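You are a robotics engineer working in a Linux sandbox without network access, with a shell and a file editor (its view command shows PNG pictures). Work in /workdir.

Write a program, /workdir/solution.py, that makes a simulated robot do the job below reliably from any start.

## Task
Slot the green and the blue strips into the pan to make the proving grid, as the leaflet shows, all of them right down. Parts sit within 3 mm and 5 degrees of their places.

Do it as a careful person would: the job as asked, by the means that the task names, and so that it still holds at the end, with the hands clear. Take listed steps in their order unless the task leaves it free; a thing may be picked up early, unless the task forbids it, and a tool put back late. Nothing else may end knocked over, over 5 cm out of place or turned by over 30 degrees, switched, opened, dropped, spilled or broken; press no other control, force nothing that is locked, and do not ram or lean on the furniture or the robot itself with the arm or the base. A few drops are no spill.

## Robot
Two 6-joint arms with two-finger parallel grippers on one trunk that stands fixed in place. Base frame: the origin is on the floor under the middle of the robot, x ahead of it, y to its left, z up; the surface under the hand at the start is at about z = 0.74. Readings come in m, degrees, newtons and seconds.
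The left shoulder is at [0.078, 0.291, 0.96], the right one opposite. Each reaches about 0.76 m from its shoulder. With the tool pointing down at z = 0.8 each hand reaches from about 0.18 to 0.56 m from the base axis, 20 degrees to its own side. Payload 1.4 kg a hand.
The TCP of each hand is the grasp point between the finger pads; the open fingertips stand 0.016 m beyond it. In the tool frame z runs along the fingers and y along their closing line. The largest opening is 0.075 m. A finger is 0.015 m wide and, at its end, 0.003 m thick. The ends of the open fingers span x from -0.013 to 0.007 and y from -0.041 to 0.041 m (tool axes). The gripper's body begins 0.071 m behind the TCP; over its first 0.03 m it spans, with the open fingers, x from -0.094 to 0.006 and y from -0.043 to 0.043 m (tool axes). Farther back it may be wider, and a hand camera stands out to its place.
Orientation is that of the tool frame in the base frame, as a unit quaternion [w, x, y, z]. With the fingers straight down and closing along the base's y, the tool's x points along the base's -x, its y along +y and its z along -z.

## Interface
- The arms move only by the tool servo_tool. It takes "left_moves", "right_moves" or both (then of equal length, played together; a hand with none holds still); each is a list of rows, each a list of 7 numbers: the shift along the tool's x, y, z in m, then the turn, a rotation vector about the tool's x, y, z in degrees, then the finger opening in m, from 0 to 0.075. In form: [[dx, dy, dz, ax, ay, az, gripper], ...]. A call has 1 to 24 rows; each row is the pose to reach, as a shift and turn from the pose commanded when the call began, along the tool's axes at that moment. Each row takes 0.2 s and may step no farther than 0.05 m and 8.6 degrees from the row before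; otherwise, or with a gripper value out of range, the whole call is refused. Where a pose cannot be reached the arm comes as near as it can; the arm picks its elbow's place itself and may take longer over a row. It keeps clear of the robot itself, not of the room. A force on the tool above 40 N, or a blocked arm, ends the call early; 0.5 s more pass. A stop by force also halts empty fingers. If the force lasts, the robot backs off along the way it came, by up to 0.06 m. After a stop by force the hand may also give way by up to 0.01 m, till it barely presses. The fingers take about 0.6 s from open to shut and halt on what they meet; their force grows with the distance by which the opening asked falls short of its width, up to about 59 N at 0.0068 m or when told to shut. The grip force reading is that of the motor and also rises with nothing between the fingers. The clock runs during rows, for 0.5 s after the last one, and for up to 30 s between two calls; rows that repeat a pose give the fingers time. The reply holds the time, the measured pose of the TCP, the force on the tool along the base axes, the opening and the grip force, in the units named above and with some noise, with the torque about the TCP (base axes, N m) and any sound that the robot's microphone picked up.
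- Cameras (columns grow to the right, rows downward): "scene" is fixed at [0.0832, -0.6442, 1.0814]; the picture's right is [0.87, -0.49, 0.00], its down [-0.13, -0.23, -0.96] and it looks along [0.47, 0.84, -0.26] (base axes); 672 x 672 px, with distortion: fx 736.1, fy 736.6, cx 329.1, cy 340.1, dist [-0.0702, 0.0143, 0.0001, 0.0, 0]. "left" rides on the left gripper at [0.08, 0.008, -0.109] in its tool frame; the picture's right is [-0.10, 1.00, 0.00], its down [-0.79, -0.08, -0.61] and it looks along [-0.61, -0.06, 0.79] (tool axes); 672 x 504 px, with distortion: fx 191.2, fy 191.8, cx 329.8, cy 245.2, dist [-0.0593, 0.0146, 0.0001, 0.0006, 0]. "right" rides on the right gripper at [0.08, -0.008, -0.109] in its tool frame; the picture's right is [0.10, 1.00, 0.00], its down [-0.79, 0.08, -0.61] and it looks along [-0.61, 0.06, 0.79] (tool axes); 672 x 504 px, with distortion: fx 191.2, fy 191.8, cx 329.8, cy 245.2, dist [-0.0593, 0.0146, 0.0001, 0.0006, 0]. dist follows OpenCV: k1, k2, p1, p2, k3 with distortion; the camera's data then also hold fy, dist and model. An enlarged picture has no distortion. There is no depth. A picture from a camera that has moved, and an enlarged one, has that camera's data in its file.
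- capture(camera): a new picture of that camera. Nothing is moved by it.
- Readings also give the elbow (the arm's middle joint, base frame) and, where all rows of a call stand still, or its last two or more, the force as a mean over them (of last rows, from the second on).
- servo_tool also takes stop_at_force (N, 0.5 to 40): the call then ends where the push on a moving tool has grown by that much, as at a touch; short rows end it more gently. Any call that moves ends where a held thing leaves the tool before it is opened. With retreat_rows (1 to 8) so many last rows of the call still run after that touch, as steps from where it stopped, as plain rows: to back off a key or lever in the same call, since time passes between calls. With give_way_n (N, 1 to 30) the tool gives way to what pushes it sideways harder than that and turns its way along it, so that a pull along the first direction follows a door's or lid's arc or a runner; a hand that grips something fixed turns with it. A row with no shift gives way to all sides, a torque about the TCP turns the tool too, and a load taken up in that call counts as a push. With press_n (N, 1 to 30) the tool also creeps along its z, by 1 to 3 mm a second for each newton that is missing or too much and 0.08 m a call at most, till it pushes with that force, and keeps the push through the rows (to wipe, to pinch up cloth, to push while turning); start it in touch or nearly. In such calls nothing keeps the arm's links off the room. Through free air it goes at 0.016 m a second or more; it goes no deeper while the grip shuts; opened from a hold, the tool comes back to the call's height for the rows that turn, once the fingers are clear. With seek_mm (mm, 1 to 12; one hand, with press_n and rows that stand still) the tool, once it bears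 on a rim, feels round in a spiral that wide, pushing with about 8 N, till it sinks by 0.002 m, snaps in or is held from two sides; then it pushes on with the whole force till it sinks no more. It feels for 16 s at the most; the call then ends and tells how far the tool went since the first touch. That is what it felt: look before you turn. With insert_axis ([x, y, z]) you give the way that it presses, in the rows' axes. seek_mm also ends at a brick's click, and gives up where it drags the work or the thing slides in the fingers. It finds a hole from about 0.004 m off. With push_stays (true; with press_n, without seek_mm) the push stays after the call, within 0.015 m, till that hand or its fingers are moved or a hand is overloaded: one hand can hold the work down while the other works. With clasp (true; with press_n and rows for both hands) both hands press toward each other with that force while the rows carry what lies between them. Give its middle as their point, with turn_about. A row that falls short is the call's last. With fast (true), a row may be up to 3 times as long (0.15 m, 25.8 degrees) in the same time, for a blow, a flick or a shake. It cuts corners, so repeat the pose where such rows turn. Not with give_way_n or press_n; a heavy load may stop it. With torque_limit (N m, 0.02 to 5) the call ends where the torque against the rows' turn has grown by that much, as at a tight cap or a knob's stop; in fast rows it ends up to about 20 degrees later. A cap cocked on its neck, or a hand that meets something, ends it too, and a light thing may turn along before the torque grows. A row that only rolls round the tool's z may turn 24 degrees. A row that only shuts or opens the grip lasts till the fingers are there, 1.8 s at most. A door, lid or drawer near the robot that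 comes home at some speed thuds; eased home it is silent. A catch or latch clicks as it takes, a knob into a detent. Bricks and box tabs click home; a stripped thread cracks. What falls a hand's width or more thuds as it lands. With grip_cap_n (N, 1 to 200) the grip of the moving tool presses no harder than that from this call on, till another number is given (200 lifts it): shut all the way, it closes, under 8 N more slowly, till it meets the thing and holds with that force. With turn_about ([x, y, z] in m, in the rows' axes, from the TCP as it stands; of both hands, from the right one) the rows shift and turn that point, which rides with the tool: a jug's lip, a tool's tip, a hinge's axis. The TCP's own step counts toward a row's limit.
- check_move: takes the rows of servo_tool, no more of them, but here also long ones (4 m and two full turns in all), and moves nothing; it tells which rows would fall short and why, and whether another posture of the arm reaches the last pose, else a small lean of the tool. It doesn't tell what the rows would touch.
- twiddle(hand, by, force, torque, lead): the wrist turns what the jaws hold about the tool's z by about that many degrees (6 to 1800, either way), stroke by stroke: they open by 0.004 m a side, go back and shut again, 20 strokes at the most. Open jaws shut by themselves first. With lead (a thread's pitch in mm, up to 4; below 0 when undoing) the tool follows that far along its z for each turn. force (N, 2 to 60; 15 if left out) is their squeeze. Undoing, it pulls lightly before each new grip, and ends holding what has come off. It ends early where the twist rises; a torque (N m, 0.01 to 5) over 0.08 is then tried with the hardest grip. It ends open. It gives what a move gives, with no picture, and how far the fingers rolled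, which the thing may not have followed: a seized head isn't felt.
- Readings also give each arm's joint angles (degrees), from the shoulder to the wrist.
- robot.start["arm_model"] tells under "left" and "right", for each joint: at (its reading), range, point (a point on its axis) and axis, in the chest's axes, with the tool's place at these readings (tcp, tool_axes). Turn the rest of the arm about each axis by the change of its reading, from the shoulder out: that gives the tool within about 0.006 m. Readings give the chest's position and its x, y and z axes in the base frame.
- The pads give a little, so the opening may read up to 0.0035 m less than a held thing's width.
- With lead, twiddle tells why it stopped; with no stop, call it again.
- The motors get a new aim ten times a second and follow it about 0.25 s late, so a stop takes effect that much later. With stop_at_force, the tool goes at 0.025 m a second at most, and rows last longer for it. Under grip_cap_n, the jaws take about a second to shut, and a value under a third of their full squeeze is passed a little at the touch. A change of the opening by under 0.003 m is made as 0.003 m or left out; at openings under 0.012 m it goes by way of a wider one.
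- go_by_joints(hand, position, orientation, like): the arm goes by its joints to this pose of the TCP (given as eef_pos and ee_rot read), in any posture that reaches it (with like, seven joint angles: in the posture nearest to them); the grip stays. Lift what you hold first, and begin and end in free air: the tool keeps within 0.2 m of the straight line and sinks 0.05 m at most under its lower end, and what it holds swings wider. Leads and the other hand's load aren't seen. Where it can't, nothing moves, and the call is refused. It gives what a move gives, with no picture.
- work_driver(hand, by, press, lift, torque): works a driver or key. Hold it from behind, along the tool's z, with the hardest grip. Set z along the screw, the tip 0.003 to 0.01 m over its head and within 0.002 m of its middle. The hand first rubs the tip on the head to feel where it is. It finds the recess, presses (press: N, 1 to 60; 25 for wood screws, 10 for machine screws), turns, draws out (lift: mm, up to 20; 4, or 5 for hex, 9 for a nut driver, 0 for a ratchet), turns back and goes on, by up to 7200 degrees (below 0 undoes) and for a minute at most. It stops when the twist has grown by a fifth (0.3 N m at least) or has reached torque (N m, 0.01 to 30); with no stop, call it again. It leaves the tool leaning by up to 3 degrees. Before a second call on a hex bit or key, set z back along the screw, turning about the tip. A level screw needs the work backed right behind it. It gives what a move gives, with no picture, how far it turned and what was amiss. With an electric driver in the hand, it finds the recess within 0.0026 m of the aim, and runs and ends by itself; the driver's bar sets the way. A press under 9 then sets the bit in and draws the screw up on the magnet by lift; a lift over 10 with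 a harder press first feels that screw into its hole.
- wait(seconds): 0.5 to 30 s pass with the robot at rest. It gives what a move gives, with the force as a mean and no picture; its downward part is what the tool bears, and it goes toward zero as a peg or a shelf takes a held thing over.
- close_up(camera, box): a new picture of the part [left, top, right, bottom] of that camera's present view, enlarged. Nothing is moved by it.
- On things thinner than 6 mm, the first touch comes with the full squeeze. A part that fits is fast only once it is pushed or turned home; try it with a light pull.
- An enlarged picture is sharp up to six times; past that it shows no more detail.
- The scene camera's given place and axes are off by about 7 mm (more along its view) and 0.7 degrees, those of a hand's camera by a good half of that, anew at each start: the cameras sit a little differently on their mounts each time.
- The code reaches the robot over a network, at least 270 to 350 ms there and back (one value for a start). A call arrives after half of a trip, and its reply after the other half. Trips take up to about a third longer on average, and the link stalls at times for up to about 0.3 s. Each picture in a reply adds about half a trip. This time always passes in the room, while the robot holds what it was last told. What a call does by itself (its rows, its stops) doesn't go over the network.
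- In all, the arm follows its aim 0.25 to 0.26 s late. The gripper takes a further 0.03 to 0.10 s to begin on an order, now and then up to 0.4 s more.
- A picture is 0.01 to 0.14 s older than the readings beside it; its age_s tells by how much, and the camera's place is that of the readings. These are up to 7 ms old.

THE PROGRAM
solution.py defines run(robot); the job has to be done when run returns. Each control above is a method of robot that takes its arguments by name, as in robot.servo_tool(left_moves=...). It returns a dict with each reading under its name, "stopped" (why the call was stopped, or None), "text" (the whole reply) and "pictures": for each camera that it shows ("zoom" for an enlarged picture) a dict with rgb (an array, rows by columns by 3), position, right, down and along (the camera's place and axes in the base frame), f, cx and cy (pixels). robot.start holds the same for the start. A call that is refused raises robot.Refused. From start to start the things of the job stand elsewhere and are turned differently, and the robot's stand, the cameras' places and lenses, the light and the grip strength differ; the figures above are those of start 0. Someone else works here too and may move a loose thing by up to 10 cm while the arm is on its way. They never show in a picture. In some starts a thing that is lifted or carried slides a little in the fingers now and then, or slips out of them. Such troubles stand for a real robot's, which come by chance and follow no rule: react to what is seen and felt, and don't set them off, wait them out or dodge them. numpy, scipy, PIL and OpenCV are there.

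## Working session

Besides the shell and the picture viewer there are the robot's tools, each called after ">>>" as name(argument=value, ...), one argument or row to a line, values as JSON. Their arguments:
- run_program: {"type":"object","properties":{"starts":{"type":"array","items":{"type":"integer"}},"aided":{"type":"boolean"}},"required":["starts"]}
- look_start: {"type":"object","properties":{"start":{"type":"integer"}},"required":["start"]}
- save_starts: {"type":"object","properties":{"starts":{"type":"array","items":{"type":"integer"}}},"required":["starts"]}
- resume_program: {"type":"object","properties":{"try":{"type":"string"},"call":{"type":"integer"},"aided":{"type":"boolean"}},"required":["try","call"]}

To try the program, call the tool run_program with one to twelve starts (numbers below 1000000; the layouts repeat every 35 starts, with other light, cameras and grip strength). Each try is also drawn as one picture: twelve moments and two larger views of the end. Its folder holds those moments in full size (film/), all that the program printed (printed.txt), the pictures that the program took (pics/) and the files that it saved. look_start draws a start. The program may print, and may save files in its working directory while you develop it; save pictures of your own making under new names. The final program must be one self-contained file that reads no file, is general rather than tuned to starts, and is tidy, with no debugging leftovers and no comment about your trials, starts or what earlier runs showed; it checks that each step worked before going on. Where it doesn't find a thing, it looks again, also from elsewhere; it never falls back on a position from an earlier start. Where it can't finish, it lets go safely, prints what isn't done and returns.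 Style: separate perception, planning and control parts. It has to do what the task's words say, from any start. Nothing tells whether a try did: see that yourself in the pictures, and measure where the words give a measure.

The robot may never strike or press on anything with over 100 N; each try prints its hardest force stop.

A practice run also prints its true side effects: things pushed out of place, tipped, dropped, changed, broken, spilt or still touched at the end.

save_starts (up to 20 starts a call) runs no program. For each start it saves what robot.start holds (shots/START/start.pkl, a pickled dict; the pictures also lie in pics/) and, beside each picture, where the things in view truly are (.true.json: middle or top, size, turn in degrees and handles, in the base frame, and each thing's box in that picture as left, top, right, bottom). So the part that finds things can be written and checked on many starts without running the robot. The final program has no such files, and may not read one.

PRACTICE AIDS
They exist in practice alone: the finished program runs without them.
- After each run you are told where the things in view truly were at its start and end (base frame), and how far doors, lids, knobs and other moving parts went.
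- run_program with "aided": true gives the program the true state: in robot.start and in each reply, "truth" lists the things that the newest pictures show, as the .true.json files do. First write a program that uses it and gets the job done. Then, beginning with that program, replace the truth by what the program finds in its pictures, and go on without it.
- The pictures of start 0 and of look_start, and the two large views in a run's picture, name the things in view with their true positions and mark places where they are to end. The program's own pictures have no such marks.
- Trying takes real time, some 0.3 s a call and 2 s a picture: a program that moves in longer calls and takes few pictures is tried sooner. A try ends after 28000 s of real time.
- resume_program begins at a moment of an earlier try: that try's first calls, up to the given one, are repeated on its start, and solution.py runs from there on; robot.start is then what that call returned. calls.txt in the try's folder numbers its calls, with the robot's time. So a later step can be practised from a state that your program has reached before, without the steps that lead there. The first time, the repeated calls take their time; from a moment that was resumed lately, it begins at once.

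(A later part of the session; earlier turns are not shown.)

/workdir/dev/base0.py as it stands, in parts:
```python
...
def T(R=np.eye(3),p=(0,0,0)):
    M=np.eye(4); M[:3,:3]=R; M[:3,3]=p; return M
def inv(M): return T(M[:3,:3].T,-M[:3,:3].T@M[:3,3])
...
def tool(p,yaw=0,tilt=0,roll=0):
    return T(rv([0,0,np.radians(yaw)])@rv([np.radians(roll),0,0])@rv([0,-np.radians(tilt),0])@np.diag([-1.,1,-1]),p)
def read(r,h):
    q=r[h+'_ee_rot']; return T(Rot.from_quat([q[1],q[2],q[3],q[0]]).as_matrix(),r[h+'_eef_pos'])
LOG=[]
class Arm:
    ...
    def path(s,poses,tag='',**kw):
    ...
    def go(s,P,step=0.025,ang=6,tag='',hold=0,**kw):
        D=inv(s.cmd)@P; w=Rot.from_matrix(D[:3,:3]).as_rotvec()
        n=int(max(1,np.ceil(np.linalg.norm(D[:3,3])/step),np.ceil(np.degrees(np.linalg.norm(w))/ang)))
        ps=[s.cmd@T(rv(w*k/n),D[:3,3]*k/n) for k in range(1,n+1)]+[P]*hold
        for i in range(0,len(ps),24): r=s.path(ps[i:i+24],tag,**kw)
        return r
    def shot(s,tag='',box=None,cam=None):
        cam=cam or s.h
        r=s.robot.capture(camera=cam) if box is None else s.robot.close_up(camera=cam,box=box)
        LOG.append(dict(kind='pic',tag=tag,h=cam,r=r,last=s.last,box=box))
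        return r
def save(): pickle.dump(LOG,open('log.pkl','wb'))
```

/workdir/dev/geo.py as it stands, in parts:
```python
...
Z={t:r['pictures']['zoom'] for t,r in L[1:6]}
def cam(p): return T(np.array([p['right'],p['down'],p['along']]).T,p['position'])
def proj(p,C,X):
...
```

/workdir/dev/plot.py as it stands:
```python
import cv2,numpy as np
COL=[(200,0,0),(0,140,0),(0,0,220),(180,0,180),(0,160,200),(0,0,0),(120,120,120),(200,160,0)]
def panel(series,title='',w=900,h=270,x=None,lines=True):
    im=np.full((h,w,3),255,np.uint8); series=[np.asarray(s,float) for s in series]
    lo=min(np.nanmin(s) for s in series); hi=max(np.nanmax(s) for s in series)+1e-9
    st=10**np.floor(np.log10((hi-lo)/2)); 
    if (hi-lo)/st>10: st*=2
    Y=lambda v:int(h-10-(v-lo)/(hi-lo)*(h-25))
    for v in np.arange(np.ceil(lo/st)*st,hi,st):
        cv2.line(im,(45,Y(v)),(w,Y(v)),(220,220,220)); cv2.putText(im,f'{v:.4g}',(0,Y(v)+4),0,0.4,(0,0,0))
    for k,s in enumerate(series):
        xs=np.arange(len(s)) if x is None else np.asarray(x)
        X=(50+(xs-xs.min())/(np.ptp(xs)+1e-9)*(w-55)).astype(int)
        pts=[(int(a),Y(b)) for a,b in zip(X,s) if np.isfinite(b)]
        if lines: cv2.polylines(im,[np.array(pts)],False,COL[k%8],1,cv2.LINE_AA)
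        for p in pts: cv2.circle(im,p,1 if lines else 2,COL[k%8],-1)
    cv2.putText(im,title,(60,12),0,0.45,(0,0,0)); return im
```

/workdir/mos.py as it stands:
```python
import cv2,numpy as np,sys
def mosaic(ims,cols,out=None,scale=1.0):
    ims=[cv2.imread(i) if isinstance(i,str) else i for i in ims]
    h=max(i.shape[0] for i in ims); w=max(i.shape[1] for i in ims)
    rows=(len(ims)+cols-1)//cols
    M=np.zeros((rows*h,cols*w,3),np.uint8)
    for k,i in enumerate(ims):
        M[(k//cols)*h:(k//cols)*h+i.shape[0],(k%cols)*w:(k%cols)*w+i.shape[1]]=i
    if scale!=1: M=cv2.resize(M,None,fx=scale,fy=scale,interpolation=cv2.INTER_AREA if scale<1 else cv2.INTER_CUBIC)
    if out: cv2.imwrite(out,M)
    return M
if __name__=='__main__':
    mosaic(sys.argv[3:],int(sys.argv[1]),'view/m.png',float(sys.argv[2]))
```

View /workdir/view/a.png

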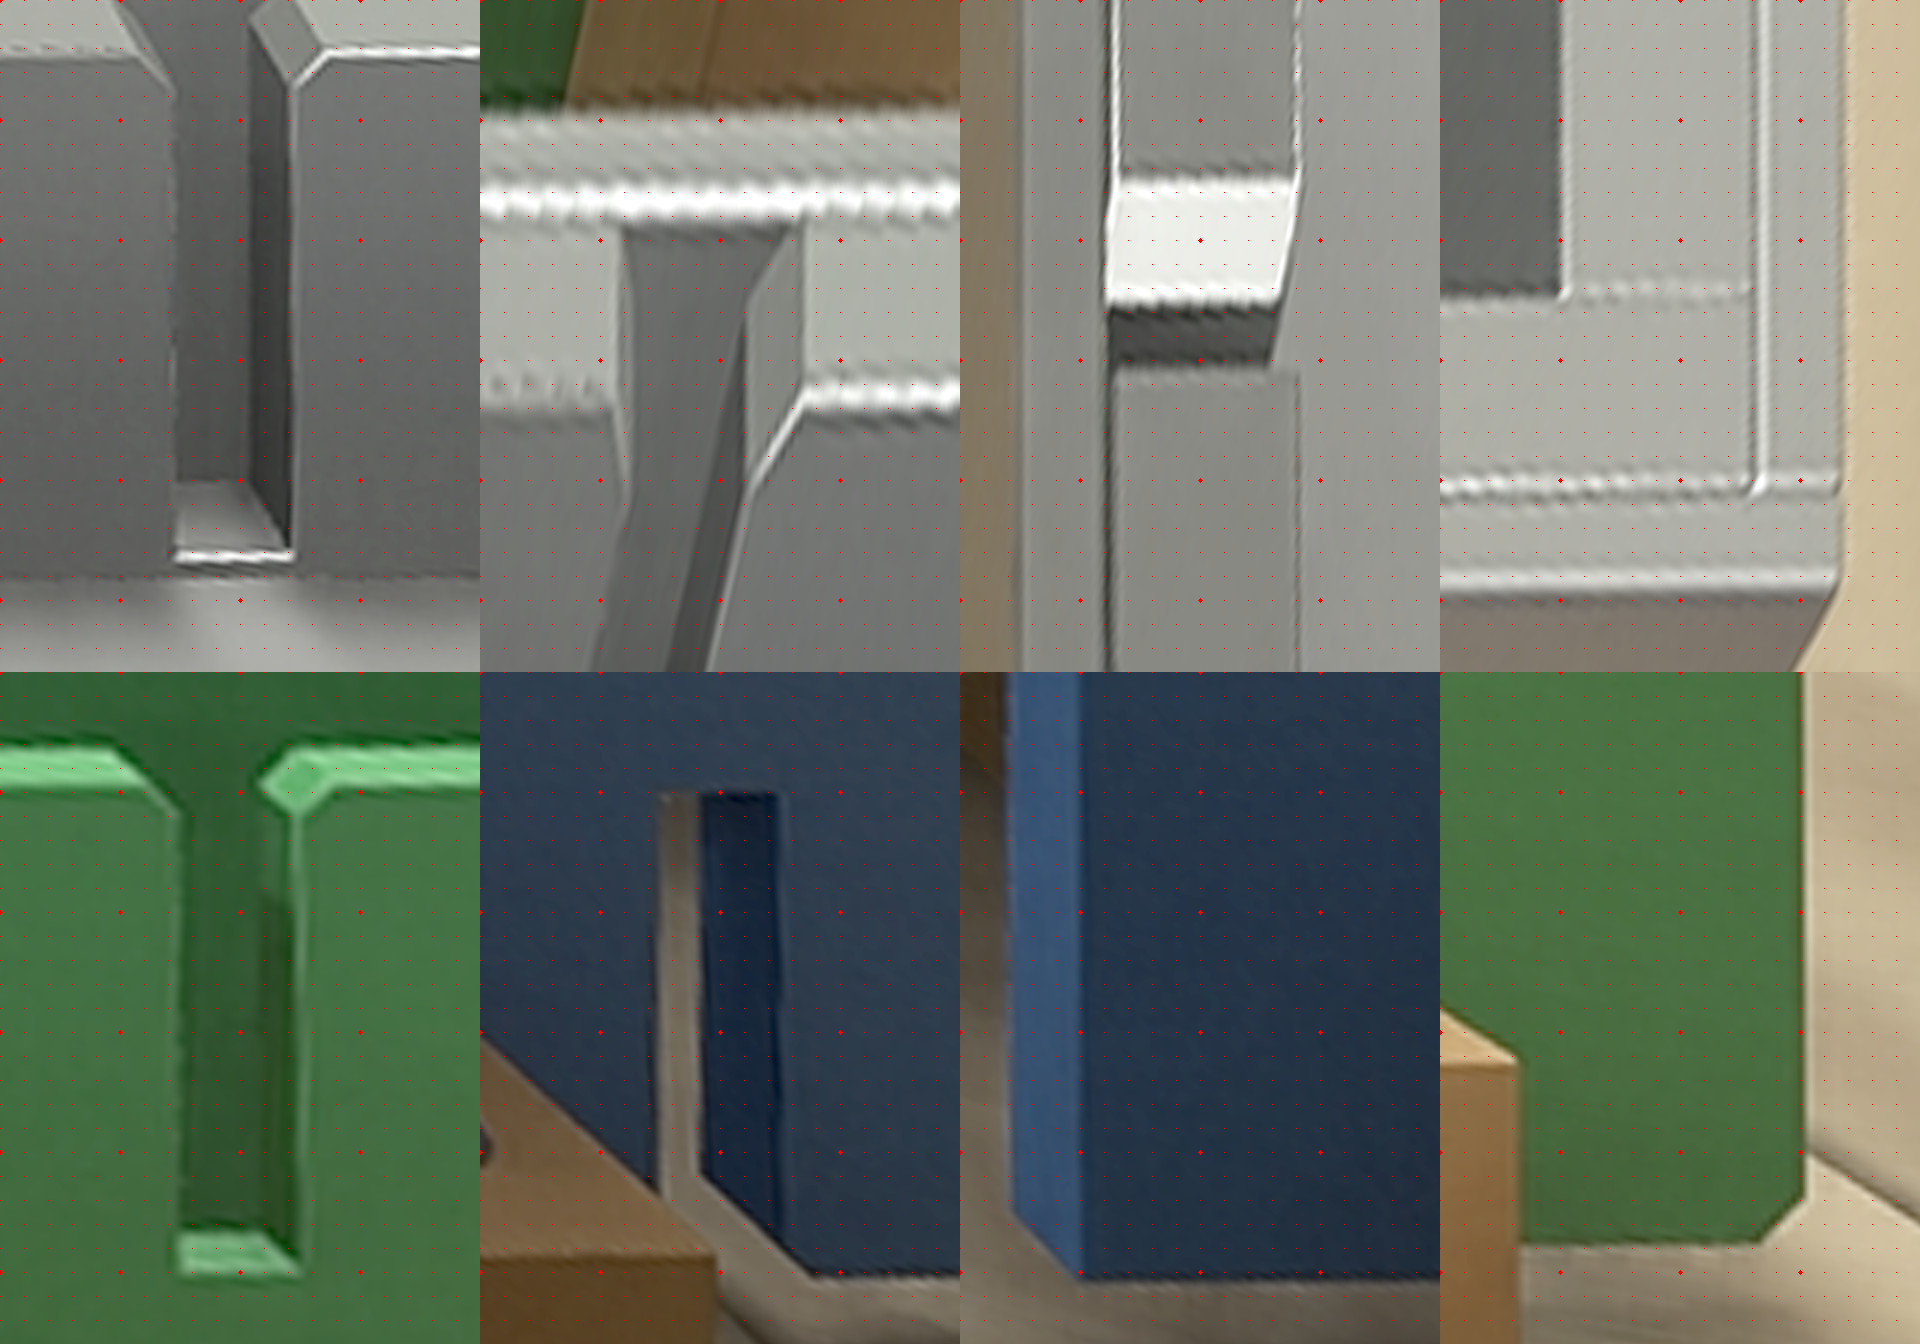

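```bash
cd /workdir; mkdir -p src; cat > src/00_head.py <<'E'
"""Slot the green and then the blue strips into the pan to make the proving grid."""
import itertools

import cv2
import numpy as np
from scipy.optimize import least_squares
from scipy.spatial.transform import Rotation

MM = 1e-3
DEG = np.pi / 180
HANDS = ("left", "right")
TABLE_Z = 0.74


# ======================================================================================
# Geometry: poses are 4 x 4 matrices, twists are (shift, rotation vector)
# ======================================================================================

def rotation(vector):
    return cv2.Rodrigues(np.asarray(vector, float))[0]


def rotation_vector(matrix):
    return Rotation.from_matrix(matrix).as_rotvec()


def frame(axes=np.eye(3), origin=(0, 0, 0)):
    pose = np.eye(4)
    pose[:3, :3], pose[:3, 3] = axes, origin
    return pose


def shift(x=0.0, y=0.0, z=0.0):
    return frame(origin=(x, y, z))


def turn(x=0.0, y=0.0, z=0.0):
    return frame(rotation((x, y, z)))


def inverse(pose):
    return frame(pose[:3, :3].T, -pose[:3, :3].T @ pose[:3, 3])


def apply(pose, points):
    return np.asarray(points) @ pose[:3, :3].T + pose[:3, 3]


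def from_twist(twist):
    return frame(rotation(twist[3:]), twist[:3])


def to_twist(pose):
    return np.r_[pose[:3, 3], rotation_vector(pose[:3, :3])]


def offset(base, pose):
    """The twist that leads from base to pose, in the axes of base."""
    return to_twist(inverse(base) @ pose)


def orthonormal(axes):
    u, _, vt = np.linalg.svd(np.asarray(axes, float))
    return u @ vt


def unit(vectors):
    return vectors / (np.linalg.norm(vectors, axis=-1, keepdims=True) + 1e-12)


def heading(pose):
    return np.arctan2(pose[1, 0], pose[0, 0])


def spread(shift_mm, turn_deg):
    """Standard deviations of a twist; each part is one number or three."""
    return np.r_[np.ones(3) * shift_mm * MM, np.ones(3) * turn_deg * DEG]


def box_corners(low, high):
    return np.array(list(itertools.product(*zip(low, high))), float)


E
cat > src/10_parts.py <<'E'
# ======================================================================================
# The parts: origin in the middle of the underside, x along the length, z up
# ======================================================================================

PAN_HALF = np.array([117, 96]) * MM
PAN_INNER = np.array([105, 84]) * MM
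PAN_RIM = 28 * MM
PAN_FLOOR = 6 * MM
SLOT_FLOOR = 7 * MM
SLOT_DEPTH = 8 * MM
SLOT_HALF = 2.5 * MM
CHAMFER = 1.5 * MM
STRIP_HEIGHT = 40 * MM
STRIP_HALF = 2 * MM
NOTCH_DEPTH = 20 * MM
HALF_LENGTH = {"green": 112.5 * MM, "blue": 91.5 * MM}
SLOTS = {"green": np.array([-42, 0, 42]) * MM, "blue": np.array([-63, -21, 21, 63]) * MM}


class Shape:
    """Sample points on a part's edges, and boxes that stand for its bulk."""

    def __init__(self, edges, boxes, spacing=3 * MM):
        rows = []
        for start, end, face_a, face_b in edges:
            count = max(1, round(np.linalg.norm(end - start) / spacing))
            rows += [(start + (end - start) * (k + 0.5) / count, unit(end - start), face_a, face_b)
                     for k in range(count)]
        self.points, self.tangents, self.face_a, self.face_b = map(np.array, zip(*rows))
        self.boxes = np.sort(np.array(boxes, float), axis=1)
        self.corners = box_corners(self.boxes[:, 0].min(0), self.boxes[:, 1].max(0))


def notched_line(centres, level, root):
    """(x, z) corners of chamfered notches that run from z = level to z = root."""
    lip = level + np.sign(root - level) * CHAMFER
    flank = [(SLOT_HALF + CHAMFER, level), (SLOT_HALF, lip), (SLOT_HALF, root)]
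    return [corner for c in centres
            for corner in [(c - x, z) for x, z in flank] + [(c + x, z) for x, z in flank[::-1]]]


def plate_edges(outline, front, back, with_back=True):
    """Edges of a plate between y = front and y = back with a clockwise (x, z) outline."""
    ring = np.array([(x, 0, z) for x, z in outline])
    across = np.array([0.0, 1, 0])
    normals = np.cross(unit(np.roll(ring, -1, 0) - ring), across)
    edges = []
    for k, (start, end) in enumerate(zip(ring, np.roll(ring, -1, 0))):
        edges.append((start + front * across, end + front * across, normals[k], -across))
        if with_back:
            edges.append((start + back * across, end + back * across, normals[k], across))
        edges.append((start + front * across, start + back * across, normals[k], normals[k - 1]))
    return edges


def teeth(half_length, centres, y_range, z_range):
    """Boxes that fill the room between notches."""
    stops = np.sort(np.r_[-half_length, centres - SLOT_HALF, centres + SLOT_HALF, half_length])
    return [np.array([span, y_range, z_range]).T for span in stops.reshape(-1, 2)]


def strip_shape(colour):
    half, top, sides = HALF_LENGTH[colour], STRIP_HEIGHT, (-STRIP_HALF, STRIP_HALF)
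    if colour == "green":
        notches, cut, solid, bevel = SLOTS["blue"], (NOTCH_DEPTH, top), (0, NOTCH_DEPTH), 2 * MM
        outline = [(-half, top), *notched_line(notches, top, NOTCH_DEPTH), (half, top),
                   (half, bevel), (half - bevel, 0), (bevel - half, 0), (-half, bevel)]
    else:
        notches, cut, solid = SLOTS["green"], (0, NOTCH_DEPTH), (NOTCH_DEPTH, top)
        outline = [(-half, top), (half, top), (half, 0),
                   *notched_line(notches, 0, NOTCH_DEPTH)[::-1], (-half, 0)]
    boxes = teeth(half, notches, sides, cut) + [np.array([(-half, half), sides, solid]).T]
    return Shape(plate_edges(outline, *sides), boxes)


def pan_shape():
    edges, boxes = [], [[(*-PAN_HALF, 0), (*PAN_HALF, PAN_FLOOR)]]
    along, out, up = np.eye(3)
    for side in range(4):
        order = slice(None, None, -1 if side % 2 else 1)
        (half, outer), (span, inner) = PAN_HALF[order], PAN_INNER[order]
        slots, back = SLOTS["green" if side % 2 else "blue"], inner + SLOT_DEPTH
        outline = [(-span, PAN_RIM), *notched_line(slots, PAN_RIM, SLOT_FLOOR), (span, PAN_RIM),
                   (span, PAN_FLOOR), (-span, PAN_FLOOR)]
        wall = [e for e in plate_edges(outline, inner, back, with_back=False)
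                if abs(e[0][0] + e[1][0]) < 1.99 * span and e[2][2] > -0.5]
        wall += [((-span, inner, PAN_FLOOR), (span, inner, PAN_FLOOR), up, -out),
                 ((span, inner, PAN_FLOOR), (span, inner, PAN_RIM), -along, -out),
                 ((-half, outer, PAN_RIM), (half, outer, PAN_RIM), up, out)]
        bulk = teeth(span + SLOT_DEPTH, slots, (inner, back), (0, PAN_RIM))
        bulk.append([(-half, back, 0), (half, outer, PAN_RIM)])
        place = turn(z=side * np.pi / 2)
        edges += [apply(place, np.array(edge)) for edge in wall]
        boxes += [apply(place, box) for box in bulk]
    return Shape(edges, boxes)


SHAPES = {"pan": pan_shape(), "green": strip_shape("green"), "blue": strip_shape("blue")}


class Body:
    """A part of the job and where it is believed to be."""

    def __init__(self, kind, pose):
        self.kind, self.shape, self.pose = kind, SHAPES[kind], pose

    def corners(self):
        return apply(self.pose, self.shape.corners)


E
cat > src/20_view.py <<'E'
# ======================================================================================
# Perception: pictures, and fitting the parts' edges to them
# ======================================================================================

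class View:
    """A picture with its camera. read_pose is what the robot reports, pose the best estimate."""

    def __init__(self, picture):
        axes = np.array([picture["right"], picture["down"], picture["along"]], float).T
        self.read_pose = frame(orthonormal(axes), picture["position"])
        self.pose = self.read_pose.copy()
        self.focal = np.array([picture["f"], picture.get("fy", picture["f"])])
        self.centre = np.array([picture["cx"], picture["cy"]])
        self.distortion = np.asarray(picture.get("dist", np.zeros(5)), float)
        self.rgb = cv2.GaussianBlur(np.asarray(picture["rgb"], np.float32), (0, 0), 0.6)
        self.size = np.array(self.rgb.shape[1::-1])
        self.hidden = np.zeros(self.rgb.shape[:2], np.uint8)

    def to_pixels(self, local):
        """Pixels of points given in the camera's axes."""
        xy = np.clip(local[..., :2] / np.maximum(local[..., 2:], 1e-3), -6, 6)
        if self.distortion.any():
            k1, k2, p1, p2, _ = self.distortion
            x, y = xy[..., :1], xy[..., 1:]
            r2 = np.minimum(x * x + y * y, 6)
            xy = xy * (1 + k1 * r2 + k2 * r2 * r2 + 2 * p1 * y + 2 * p2 * x) + r2 * [p2, p1]
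        return xy * self.focal + self.centre

    def project(self, points):
        return self.to_pixels(apply(inverse(self.pose), points))

    def shows(self, pixels, border=3):
        """Which pixels lie in the picture and are not covered by the robot."""
        inside = np.all((pixels >= border) & (pixels <= self.size - 1 - border), axis=-1)
        col, row = np.moveaxis(np.clip(np.rint(pixels), 0, self.size - 1).astype(int), -1, 0)
        return inside & (self.hidden[row, col] == 0)

    def colours(self, pixels):
        return cv2.remap(self.rgb, pixels.astype(np.float32), None, cv2.INTER_LINEAR,
                         borderMode=cv2.BORDER_REPLICATE)

    def hide(self, points):
        """Mark the picture as covered where the convex hull of the points lies."""
        local = apply(inverse(self.pose), points)
        local = local[local[:, 2] > 0.01]
        if len(local) > 2:
            cv2.fillConvexPoly(self.hidden, cv2.convexHull(self.to_pixels(local).astype(np.int32)), 1)


def tint(rgb, colour):
    """How much the colours are those of a green or blue strip, from 0 to 1."""
    r, g, b = np.moveaxis(rgb + 8.0, -1, 0)
    if colour == "green":
        return np.clip((np.log(g / np.maximum(r, b)) - 0.10) / 0.16, 0, 1)
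    return np.clip((np.minimum(np.log(b / r), 2.5 * np.log(b / g)) - 0.22) / 0.25, 0, 1)


def obstructed(eye, points, bodies, skin=0.25 * MM):
    """Which points are hidden from the eye by one of the bodies."""
    hidden = np.zeros(len(points), bool)
    for body in bodies:
        to_body = inverse(body.pose)
        origin = apply(to_body, eye)
        reciprocal = (1 / (apply(to_body, points) - origin + 1e-12)).T[:, :, None]
        near = (body.shape.boxes[:, 0] + skin - origin).T[:, None] * reciprocal
        far = (body.shape.boxes[:, 1] - skin - origin).T[:, None] * reciprocal
        enter, leave = np.minimum(near, far).max(0), np.maximum(near, far).min(0)
        hidden |= ((enter < leave) & (enter < 1) & (leave > 0)).any(1)
    return hidden


class EdgeMatch:
    """The picture edges found within reach (pixels) of a body's visible edges."""

    CANDIDATES = 5

    def __init__(self, view, body, scene, reach):
        self.view, self.body = view, body
        shape, eye = body.shape, view.pose[:3, 3]
        to_camera = inverse(view.pose) @ body.pose
        sight = unit(apply(inverse(body.pose), eye) - shape.points)
        sees_a, sees_b = ((face * sight).sum(1) > 0 for face in (shape.face_a, shape.face_b))
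        pixels = view.to_pixels(apply(to_camera, shape.points))
        keep = np.flatnonzero((sees_a | sees_b) & view.shows(pixels)
                              & (np.abs((shape.tangents * sight).sum(1)) < 0.97))
        keep = keep[~obstructed(eye, apply(body.pose, shape.points[keep]), scene)]
        self.points, self.pixels = shape.points[keep], pixels[keep]
        self.outline = (sees_a != sees_b)[keep]

        def seen(directions):
            return view.to_pixels(apply(to_camera, self.points + 1e-4 * directions[keep])) - self.pixels

        tangents = unit(seen(shape.tangents))
        self.normals = tangents[:, ::-1] * [1, -1]
        self.normals[(self.normals * seen(shape.face_a + shape.face_b)).sum(1) < 0] *= -1
        self.found = self.merit = np.zeros((len(keep), self.CANDIDATES))
        if len(keep):
            self._search(tangents, reach)

    def _search(self, tangents, reach):
        steps = np.arange(-reach - 3, reach + 4.0)
        line = self.pixels[:, None] + steps[:, None] * self.normals[:, None]
        profile = np.mean([self.view.colours(line + k * tangents[:, None]) for k in (-1.5, 0, 1.5)], 0)
        slope = np.linalg.norm(profile[:, 3:-1] - profile[:, 1:-3], axis=2) / 2
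        before, here, after = slope[:, :-2], slope[:, 1:-1], slope[:, 2:]
        merit = np.clip((here - 3) / (here + 10), 0, 1) * ((here >= before) & (here > after))
        inner, outer = profile[:, 1:-5], profile[:, 5:-1]
        if self.body.kind == "pan":
            for colour in HALF_LENGTH:
                merit *= (1 - tint(inner, colour)) * (1 - tint(outer, colour) * ~self.outline[:, None])
        else:
            beyond = tint(outer, self.body.kind)
            merit *= tint(inner, self.body.kind) * np.where(self.outline[:, None], 1 - 0.6 * beyond, beyond)
        place = steps[3:-3] + np.clip(0.5 * (before - after) / np.minimum(before - 2 * here + after, -1e-6), -1, 1)
        best = np.argsort(-merit, axis=1)[:, :self.CANDIDATES]
        self.found, self.merit = np.take_along_axis(place, best, 1), np.take_along_axis(merit, best, 1)

    def misses(self, blur):
        """For each sample, the distance to its likeliest picture edge and the weight of that edge."""
        moved = ((self.view.project(apply(self.body.pose, self.points)) - self.pixels) * self.normals).sum(1)
        miss = self.found - moved[:, None]
        weight = self.merit * np.exp(-0.5 * (miss / blur) ** 2)
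        pick = np.arange(len(miss)), weight.argmax(1)
        return miss[pick], weight[pick]

    def gradients(self):
        """How the samples move along their normals with a twist of the camera and of the body."""
        to_camera = inverse(self.view.pose) @ self.body.pose
        local = apply(to_camera, self.points)
        nudged = self.view.to_pixels(local[:, None] + 1e-5 * np.eye(3)) - self.view.to_pixels(local)[:, None]
        in_camera = (nudged * self.normals[:, None]).sum(2) / 1e-5
        in_body = in_camera @ to_camera[:3, :3]
        return (-np.hstack([in_camera, np.cross(local, in_camera)]),
                np.hstack([in_body, np.cross(self.points, in_body)]))

    def hits(self):
        miss, weight = self.misses(1.5)
        return (np.abs(miss) < 1.2) & (weight > 0.04)


class Prior:
    """The belief that a thing lies at a pose, in the frame of an anchor if one is given."""

    def __init__(self, thing, pose, sigma, anchor=None):
        self.thing, self.pose, self.sigma, self.anchor = thing, pose.copy(), sigma, anchor

    def linearised(self):
        expected = self.pose if self.anchor is None else self.anchor.pose @ self.pose
        blocks = [(self.thing, np.eye(6))]
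        if self.anchor is not None:
            lever = inverse(self.thing.pose) @ self.anchor.pose
            axes = lever[:3, :3]
            blocks.append((self.anchor, -np.block([[axes, np.cross(lever[:3, 3], axes.T).T],
                                                   [np.zeros((3, 3)), axes]])))
        return blocks, -offset(expected, self.thing.pose), 1 / self.sigma ** 2


class Fit:
    """Moves the views and bodies that have a prior until the bodies' edges lie on the pictures' edges."""

    PIXEL_VARIANCE = 1.0

    def __init__(self, views, bodies, scene, priors, reaches):
        self.free = list(dict.fromkeys(prior.thing for prior in priors))
        for reach in reaches:
            self.matches = [EdgeMatch(view, body, scene, reach) for view in views for body in bodies]
            self.matches = [match for match in self.matches if len(match.points)]
            for share in (0.6, 0.5, 0.4, 0.3, 0.22):
                self._step(priors, max(reach * share, 0.8))

    def _step(self, priors, blur):
        terms = [prior.linearised() for prior in priors]
        for match in self.matches:
            miss, weight = match.misses(blur)
            terms.append((list(zip((match.view, match.body), match.gradients())), miss,
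                          weight / (self.PIXEL_VARIANCE + blur ** 2)))
        count = len(self.free)
        normal, pull = np.zeros((count, 6, count, 6)), np.zeros((count, 6))
        for blocks, miss, weight in terms:
            blocks = [(self.free.index(thing), block) for thing, block in blocks if thing in self.free]
            for i, first in blocks:
                pull[i] += first.T @ (weight * miss)
                for j, second in blocks:
                    normal[i, :, j] += (first.T * weight) @ second
        self.covariance = np.linalg.inv(normal.reshape(6 * count, -1))
        for thing, step in zip(self.free, (self.covariance @ pull.ravel()).reshape(-1, 6)):
            thing.pose = thing.pose @ from_twist(step)

    def support(self, body, view=None):
        """The share of the body's visible edge samples that lie on a picture edge."""
        hits = [m.hits() for m in self.matches if m.body is body and view in (None, m.view)]
        return sum(h.sum() for h in hits) / (sum(len(h) for h in hits) + 10)

    def samples(self, body, view=None):
        return sum(len(m.points) for m in self.matches if m.body is body and view in (None, m.view))

    def sigma(self, thing):
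        start = 6 * self.free.index(thing)
        return np.sqrt(np.diag(self.covariance)[start:start + 6])


E
cat > dev/lib.py <<'E'
import glob,sys,pickle,time,json
sys.path.insert(0,'/workdir'); sys.path.insert(0,'/workdir/dev')
for f in sorted(glob.glob('/workdir/src/*.py')): exec(compile(open(f).read(),f,'exec'),globals())
from mos import mosaic
from plot import panel
np.set_printoptions(precision=2,suppress=True,linewidth=200)
U=np.r_[[MM]*3,[DEG]*3]
def draw(view,fit=None,k=1,bodies=(),text=''):
    im=np.ascontiguousarray(view.rgb[...,::-1]).astype(np.uint8); im[view.hidden>0]=im[view.hidden>0]//2+np.array([50,0,50],np.uint8)
    im=cv2.resize(im,None,fx=k,fy=k,interpolation=cv2.INTER_CUBIC)
    ms=[m for m in fit.matches if m.view is view] if fit else [EdgeMatch(view,b,bodies,3) for b in bodies]
    for m in ms:
        if not len(m.points): continue
        for p,h in zip(view.project(apply(m.body.pose,m.points)),m.hits()):
            cv2.circle(im,tuple(np.rint((p+0.5)*k-0.5).astype(int)),0 if k<2 else 1,(0,255,255) if h else (0,0,255),-1)
    cv2.putText(im,text,(5,18),0,0.55,(255,255,255),2); cv2.putText(im,text,(5,18),0,0.55,(0,0,0),1)
    return im
def true_bodies(things):
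    out=[]
    for t in things:
        for k in SHAPES:
            if k in t['name'].split(): out.append(Body(k,shift(t['centre'][0],t['centre'][1],t['foot_top_z'][0])@turn(z=t['yaw']*DEG)))
    return out
E
cat > dev/an3.py <<'E'
from lib import *
L=pickle.load(open('runs/005_start0/log.pkl','rb'))
B=true_bodies(json.load(open('shots/0/pics/000_scene.true.json'))['things'])
corr={'left':np.eye(4),'right':np.eye(4)}; ims=[]; out=[]
for e in L:
    if e['kind']!='pic' or e['h']=='scene': continue
    v=View(list(e['r']['pictures'].values())[0]); v.pose=v.read_pose@corr[e['h']]
    v.hidden=cv2.dilate(cv2.morphologyEx(((v.rgb.max(2)<65)&(np.ptp(v.rgb,axis=2)<14)).astype(np.uint8),cv2.MORPH_OPEN,np.ones((7,7))),np.ones((7,7)))
    t=time.time()
    f=Fit([v],B,B,[Prior(v,v.pose,spread(20,5)),Prior(B[0],B[0].pose,spread([.3,.3,.01],[.01,.01,.2]))],(24,16,12,8,5,3))
    corr[e['h']]=inverse(v.read_pose)@v.pose
    print(e['tag'],e['h'],to_twist(corr[e['h']])/U,'sup',np.array([f.support(b) for b in B]),(B[0].pose[:2,3]*1000).round(1),round(heading(B[0].pose)/DEG,2),round(time.time()-t,2))
    ims.append(draw(v,f)); out.append((e['h'],v.read_pose,v.pose,e['last'][e['h']+'_joint angles']))
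pickle.dump(out,open('dev/cal0.pkl','wb'))
mosaic([ims[i] for i in [1,3,5,-4,-3,-1]],3,'view/a.png')
E
python3 dev/an3.py
```

```text
obs right [-3.08  3.78 -3.7   2.47 -0.22  0.55] sup [0.84 0.58 0.35 0.28 0.4  0.65 0.45 0.45] [435.8  55.1] -8.93 0.18
a left [ 5.1   1.39 -0.11 -0.75 -2.21  0.65] sup [0.88 0.73 0.73 0.66 0.71 0.75 0.8  0.59] [435.7  55. ] -8.68 0.27
b left [ 5.02  2.77  0.5  -0.54 -2.14  0.72] sup [0.92 0.82 0.83 0.64 0.74 0.76 0.81 0.54] [435.7  55.2] -8.65 0.2
bz left [ 4.51  3.63  1.2  -0.17 -2.07  0.75] sup [0.92 0.86 0.81 0.45 0.83 0.87 0.8  0.71] [435.7  55.2] -8.6 0.14
obs right [-2.32  4.   -3.9   2.52 -0.34  0.45] sup [0.87 0.39 0.   0.   0.49 0.66 0.43 0.47] [435.6  55.2] -8.72 0.15
obsz right [-5.58  0.79 -1.68  2.15  0.13  0.51] sup [0.93 0.   0.   0.   0.81 0.83 0.73 0.32] [435.6  55.4] -8.61 0.12
cal left [ 3.62  2.04 -0.45 -0.59 -2.36  0.86] sup [0.88 0.83 0.81 0.63 0.74 0.78 0.84 0.51] [435.6  55.4] -8.66 0.19
cal left [ 4.64  2.56  0.58 -0.51 -2.12  0.77] sup [0.88 0.83 0.79 0.57 0.74 0.79 0.84 0.54] [435.6  55.2] -8.66 0.2
cal left [ 3.14  2.07 -0.65 -0.62 -2.37  0.85] sup [0.91 0.81 0.79 0.61 0.73 0.78 0.81 0.54] [435.6  55.3] -8.65 0.21
cal left [ 3.25  2.1  -0.07 -0.53 -2.28  0.9 ] sup [0.88 0.8  0.84 0.69 0.71 0.81 0.8  0.49] [435.7  55.3] -8.64 0.2
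cal left [ 5.36  2.64  0.68 -0.57 -2.13  0.69] sup [0.87 0.81 0.81 0.67 0.72 0.77 0.83 0.53] [435.7  55.3] -8.65 0.2
cal left [ 5.04  2.75  0.68 -0.49 -2.16  0.72] sup [0.9  0.81 0.77 0.6  0.75 0.78 0.82 0.54] [435.7  55.4] -8.67 0.21
cal left [ 3.21  1.54  0.03 -0.51 -2.31  0.9 ] sup [0.87 0.82 0.8  0.6  0.72 0.79 0.81 0.52] [435.7  55.4] -8.64 0.19
cal left [ 3.32  1.22 -0.39 -0.51 -2.33  0.89] sup [0.9  0.82 0.83 0.65 0.74 0.81 0.82 0.56] [435.7  55.4] -8.66 0.22
cal left [ 3.46  2.36 -0.49 -0.57 -2.34  0.82] sup [0.91 0.8  0.82 0.66 0.73 0.78 0.83 0.52] [435.7  55.4] -8.66 0.21
cal left [ 4.19  2.58 -0.31 -0.33 -2.24  0.67] sup [0.9  0.82 0.78 0.57 0.78 0.85 0.81 0.57] [435.6  55.2] -8.61 0.21
cal left [ 3.3   1.89 -0.43 -0.59 -2.27  0.87] sup [0.89 0.83 0.78 0.58 0.72 0.79 0.82 0.51] [435.7  55.3] -8.63 0.2
cal left [ 2.74  2.02  0.67 -0.64 -2.19  1.05] sup [0.87 0.84 0.81 0.76 0.75 0.85 0.85 0.5 ] [435.7  55.3] -8.65 0.19
cal left [ 3.6   2.06 -0.2  -0.53 -2.37  0.86] sup [0.9  0.83 0.79 0.65 0.75 0.79 0.82 0.51] [435.7  55.3] -8.64 0.2
cal left [ 4.3   2.14  0.76 -0.52 -1.96  0.57] sup [0.9  0.82 0.8  0.58 0.74 0.77 0.83 0.53] [435.7  55.3] -8.63 0.2
cal left [ 3.14  1.76 -0.21 -0.55 -2.27  0.93] sup [0.89 0.82 0.77 0.6  0.73 0.79 0.83 0.52] [435.7  55.3] -8.65 0.2
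cal left [ 3.9   2.37 -0.   -0.5  -2.38  1.07] sup [0.9  0.8  0.82 0.72 0.72 0.81 0.82 0.5 ] [435.7  55.3] -8.69 0.21
cal left [ 5.2   2.96  0.29 -0.54 -2.15  0.64] sup [0.91 0.82 0.8  0.63 0.73 0.77 0.82 0.51] [435.7  55.3] -8.65 0.21
cal left [ 3.4   0.96  1.7  -0.67 -2.3   1.02] sup [0.88 0.86 0.82 0.74 0.77 0.81 0.8  0.65] [435.6  55.2] -8.62 0.23
cal left [ 3.81  2.65  1.78 -0.95 -1.41  1.44] sup [0.88 0.82 0.25 0.   0.67 0.64 0.65 0.45] [435.9  54.9] -8.55 0.14
cal left [ 2.48  5.05  4.45 -0.76 -0.86  2.64] sup [0.91 0.   0.   0.   0.76 0.88 0.83 0.48] [435.9  54.9] -8.58 0.13
cal left [ 2.6   4.9   4.58 -0.52 -0.57  1.84] sup [0.92 0.74 0.78 0.   0.72 0.79 0.84 0.4 ] [435.6  55.2] -8.48 0.18
cal left [ 1.03  2.18  3.35 -1.33 -1.59  1.61] sup [0.9  0.63 0.72 0.79 0.71 0.76 0.71 0.46] [435.6  55. ] -8.53 0.2
cal left [ 4.01  2.96 -0.21 -0.96 -2.26  0.98] sup [0.84 0.51 0.71 0.77 0.69 0.83 0.82 0.47] [435.8  55. ] -8.56 0.2
```

View /workdir/view/a.png

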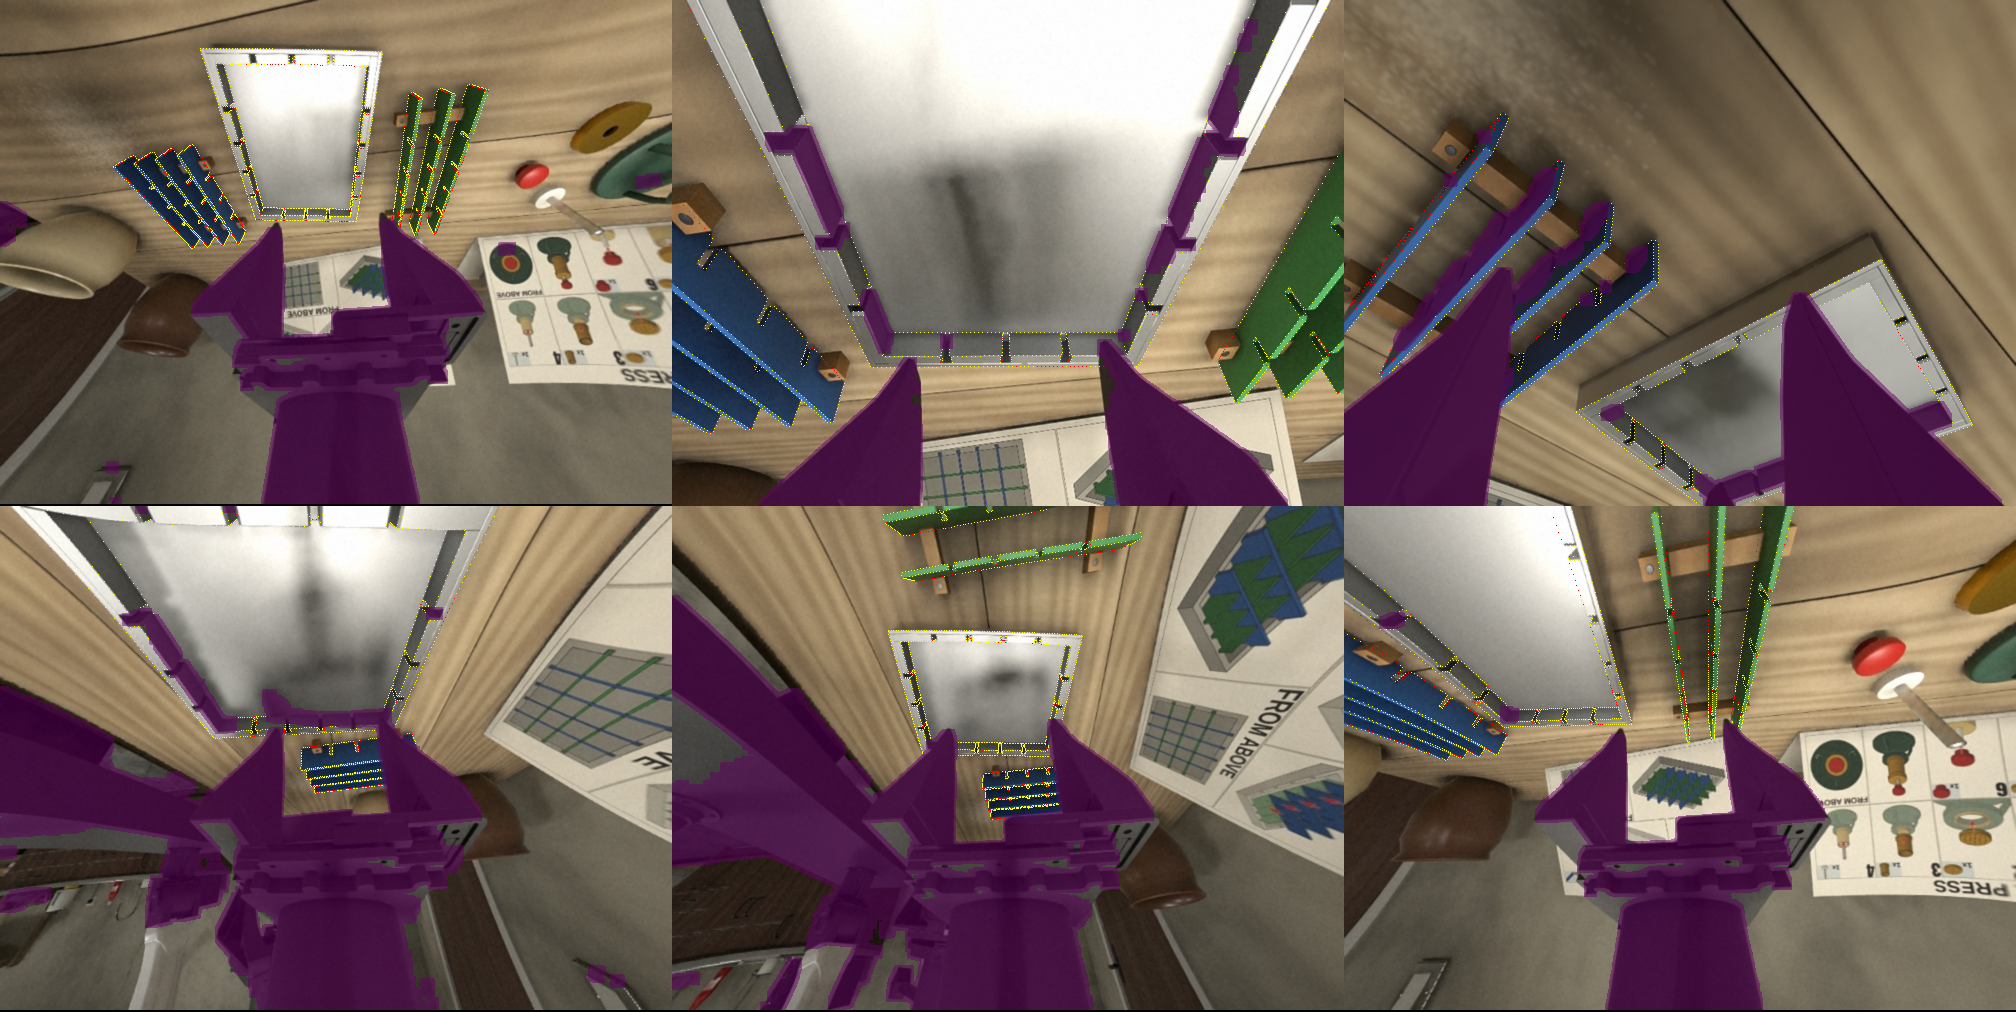

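```bash
cd /workdir; cat > dev/e3.py <<'E'
def run(robot):
    L=Arm(robot,'left'); R=Arm(robot,'right')
    LOG.append(dict(kind='start',r={k:v for k,v in robot.start.items() if k!='pictures'}))
    for A,B,s in [(L,R,1),(R,L,-1)]:
        B.go(tool([0.33,-s*0.3,1.02],0,0)); A.go(tool([0.33,s*0.3,1.02],0,0))
        for p,yaw,tilt,roll in [([0.44,0.2,1.03],-10,10,0),([0.43,0.05,1.0],-20,10,0),([0.45,0.1,0.92],-70,10,0),([0.45,0.04,0.86],-90,10,0),([0.44,0.04,0.86],0,10,0),([0.44,0.04,0.86],0,0,0),([0.38,0.0,0.88],30,0,0),([0.48,0.2,0.87],0,10,0)]:
            A.go(tool([p[0],s*p[1],p[2]],s*yaw,tilt,roll)); A.shot('full'); A.shot('z1',[0,0,672,504]); A.shot('z2',[150,0,510,270]); 
        A.go(tool([0.33,s*0.3,1.02],0,0))
    L.g=R.g=0.03
    for g in [0.075,0.03,0.004]:
        for A in (L,R):
            A.g=g; A.go(A.cmd,hold=3); A.shot('fing',[180,180,490,400])
    save()
E
cat dev/base0.py dev/e3.py > solution.py
```

```text
(no output)
```

>>> run_program(
  starts=[0,6,15],
  aided=true,
)

```text
start 0: the program ran to its end; ended at 85 s after 82 calls; force stops 0; side effects: none; picture: runs/006_start0/film.png
truly, at the start (base frame, m): slotted pan middle [0.436, 0.055, 0.754], turned -9.0 degrees; long green strip middle [0.49, 0.21, 0.764], turned 0.0 degrees; long green strip middle [0.49, 0.246, 0.764], turned 0.0 degrees; long green strip middle [0.49, 0.282, 0.764], turned 0.0 degrees; short blue strip middle [0.49, -0.11, 0.764], turned 0.0 degrees; short blue strip middle [0.49, -0.146, 0.764], turned 0.0 degrees; short blue strip middle [0.49, -0.182, 0.764], turned 0.0 degrees; short blue strip middle [0.49, -0.218, 0.764], turned 0.0 degrees; small crock middle [0.535, -0.42, 0.812], turned 180.0 degrees; red knob middle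 [0.51, 0.425, 0.755], turned -90.0 degrees
truly, at the end (base frame, m): slotted pan middle [0.436, 0.055, 0.754], turned -9.0 degrees; long green strip middle [0.49, 0.21, 0.764], turned 0.0 degrees; long green strip middle [0.49, 0.246, 0.764], turned 0.0 degrees; long green strip middle [0.49, 0.282, 0.764], turned 0.0 degrees; short blue strip middle [0.49, -0.11, 0.764], turned 0.0 degrees; short blue strip middle [0.49, -0.146, 0.764], turned 0.0 degrees; short blue strip middle [0.49, -0.182, 0.764], turned 0.0 degrees; short blue strip middle [0.49, -0.218, 0.764], turned 0.0 degrees; small crock middle [0.535, -0.42, 0.812], turned 180.0 degrees; red knob middle [0.51, 0.425, 0.755], turned -90.0 degrees; brass screw cap middle [0.455, 0.495, 0.747], turned -90.0 degrees; plunger middle [0.565, 0.495, 0.794], turned -90.0 degrees; press stand middle [0.515, 0.62, 0.781], turned -90.0 degrees

start 6: the program ran to its end; ended at 84 s after 82 calls; force stops 0; side effects: none; picture: runs/006_start6/film.png
truly, at the start (base frame, m): slotted pan middle [0.496, 0.051, 0.754], turned -81.0 degrees; long green strip middle [0.49, 0.21, 0.764], turned 0.0 degrees; long green strip middle [0.49, 0.246, 0.764], turned 0.0 degrees; long green strip middle [0.49, 0.282, 0.764], turned 0.0 degrees; short blue strip middle [0.49, -0.11, 0.764], turned 0.0 degrees; short blue strip middle [0.49, -0.146, 0.764], turned 0.0 degrees; short blue strip middle [0.49, -0.182, 0.764], turned 0.0 degrees; short blue strip middle [0.49, -0.218, 0.764], turned 0.0 degrees; small crock middle [0.535, -0.42, 0.812], turned 180.0 degrees; red knob middle [0.51, 0.425, 0.755], turned -90.0 degrees; brass screw cap middle [0.455, 0.495, 0.747], turned -90.0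 degrees; plunger middle [0.565, 0.495, 0.794], turned -90.0 degrees
truly, at the end (base frame, m): slotted pan middle [0.496, 0.051, 0.754], turned -81.0 degrees; long green strip middle [0.49, 0.21, 0.764], turned 0.0 degrees; long green strip middle [0.49, 0.246, 0.764], turned 0.0 degrees; long green strip middle [0.49, 0.282, 0.764], turned 0.0 degrees; short blue strip middle [0.49, -0.11, 0.764], turned 0.0 degrees; short blue strip middle [0.49, -0.146, 0.764], turned 0.0 degrees; short blue strip middle [0.49, -0.182, 0.764], turned 0.0 degrees; short blue strip middle [0.49, -0.218, 0.764], turned 0.0 degrees; small crock middle [0.535, -0.42, 0.812], turned 180.0 degrees; red knob middle [0.51, 0.425, 0.755], turned -90.0 degrees; brass screw cap middle [0.455, 0.495, 0.747], turned -90.0 degrees; plunger middle [0.565, 0.495, 0.794], turned -90.0 degrees; press stand middle [0.515, 0.62, 0.781], turned -90.0 degrees

start 15: the program ran to its end; ended at 90 s after 82 calls; force stops 0; side effects: none; picture: runs/006_start15/film.png
truly, at the start (base frame, m): slotted pan middle [0.543, 0.048, 0.754], turned -95.0 degrees; long green strip middle [0.54, 0.21, 0.764], turned 0.0 degrees; long green strip middle [0.54, 0.246, 0.764], turned 0.0 degrees; long green strip middle [0.54, 0.282, 0.764], turned 0.0 degrees; short blue strip middle [0.54, -0.11, 0.764], turned 0.0 degrees; short blue strip middle [0.54, -0.146, 0.764], turned 0.0 degrees; short blue strip middle [0.54, -0.182, 0.764], turned 0.0 degrees; short blue strip middle [0.54, -0.218, 0.764], turned 0.0 degrees; small crock middle [0.585, -0.42, 0.812], turned 180.0 degrees
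truly, at the end (base frame, m): slotted pan middle [0.543, 0.048, 0.754], turned -95.0 degrees; long green strip middle [0.54, 0.21, 0.764], turned 0.0 degrees; long green strip middle [0.54, 0.246, 0.764], turned 0.0 degrees; long green strip middle [0.54, 0.282, 0.764], turned 0.0 degrees; short blue strip middle [0.54, -0.11, 0.764], turned 0.0 degrees; short blue strip middle [0.54, -0.146, 0.764], turned 0.0 degrees; short blue strip middle [0.54, -0.182, 0.764], turned 0.0 degrees; short blue strip middle [0.54, -0.218, 0.764], turned 0.0 degrees; small crock middle [0.585, -0.42, 0.812], turned 180.0 degrees; brass screw cap middle [0.505, 0.495, 0.747], turned -90.0 degrees; red knob middle [0.56, 0.425, 0.755], turned -90.0 degrees; plunger middle [0.615, 0.495, 0.794], turned -90.0 degrees
```

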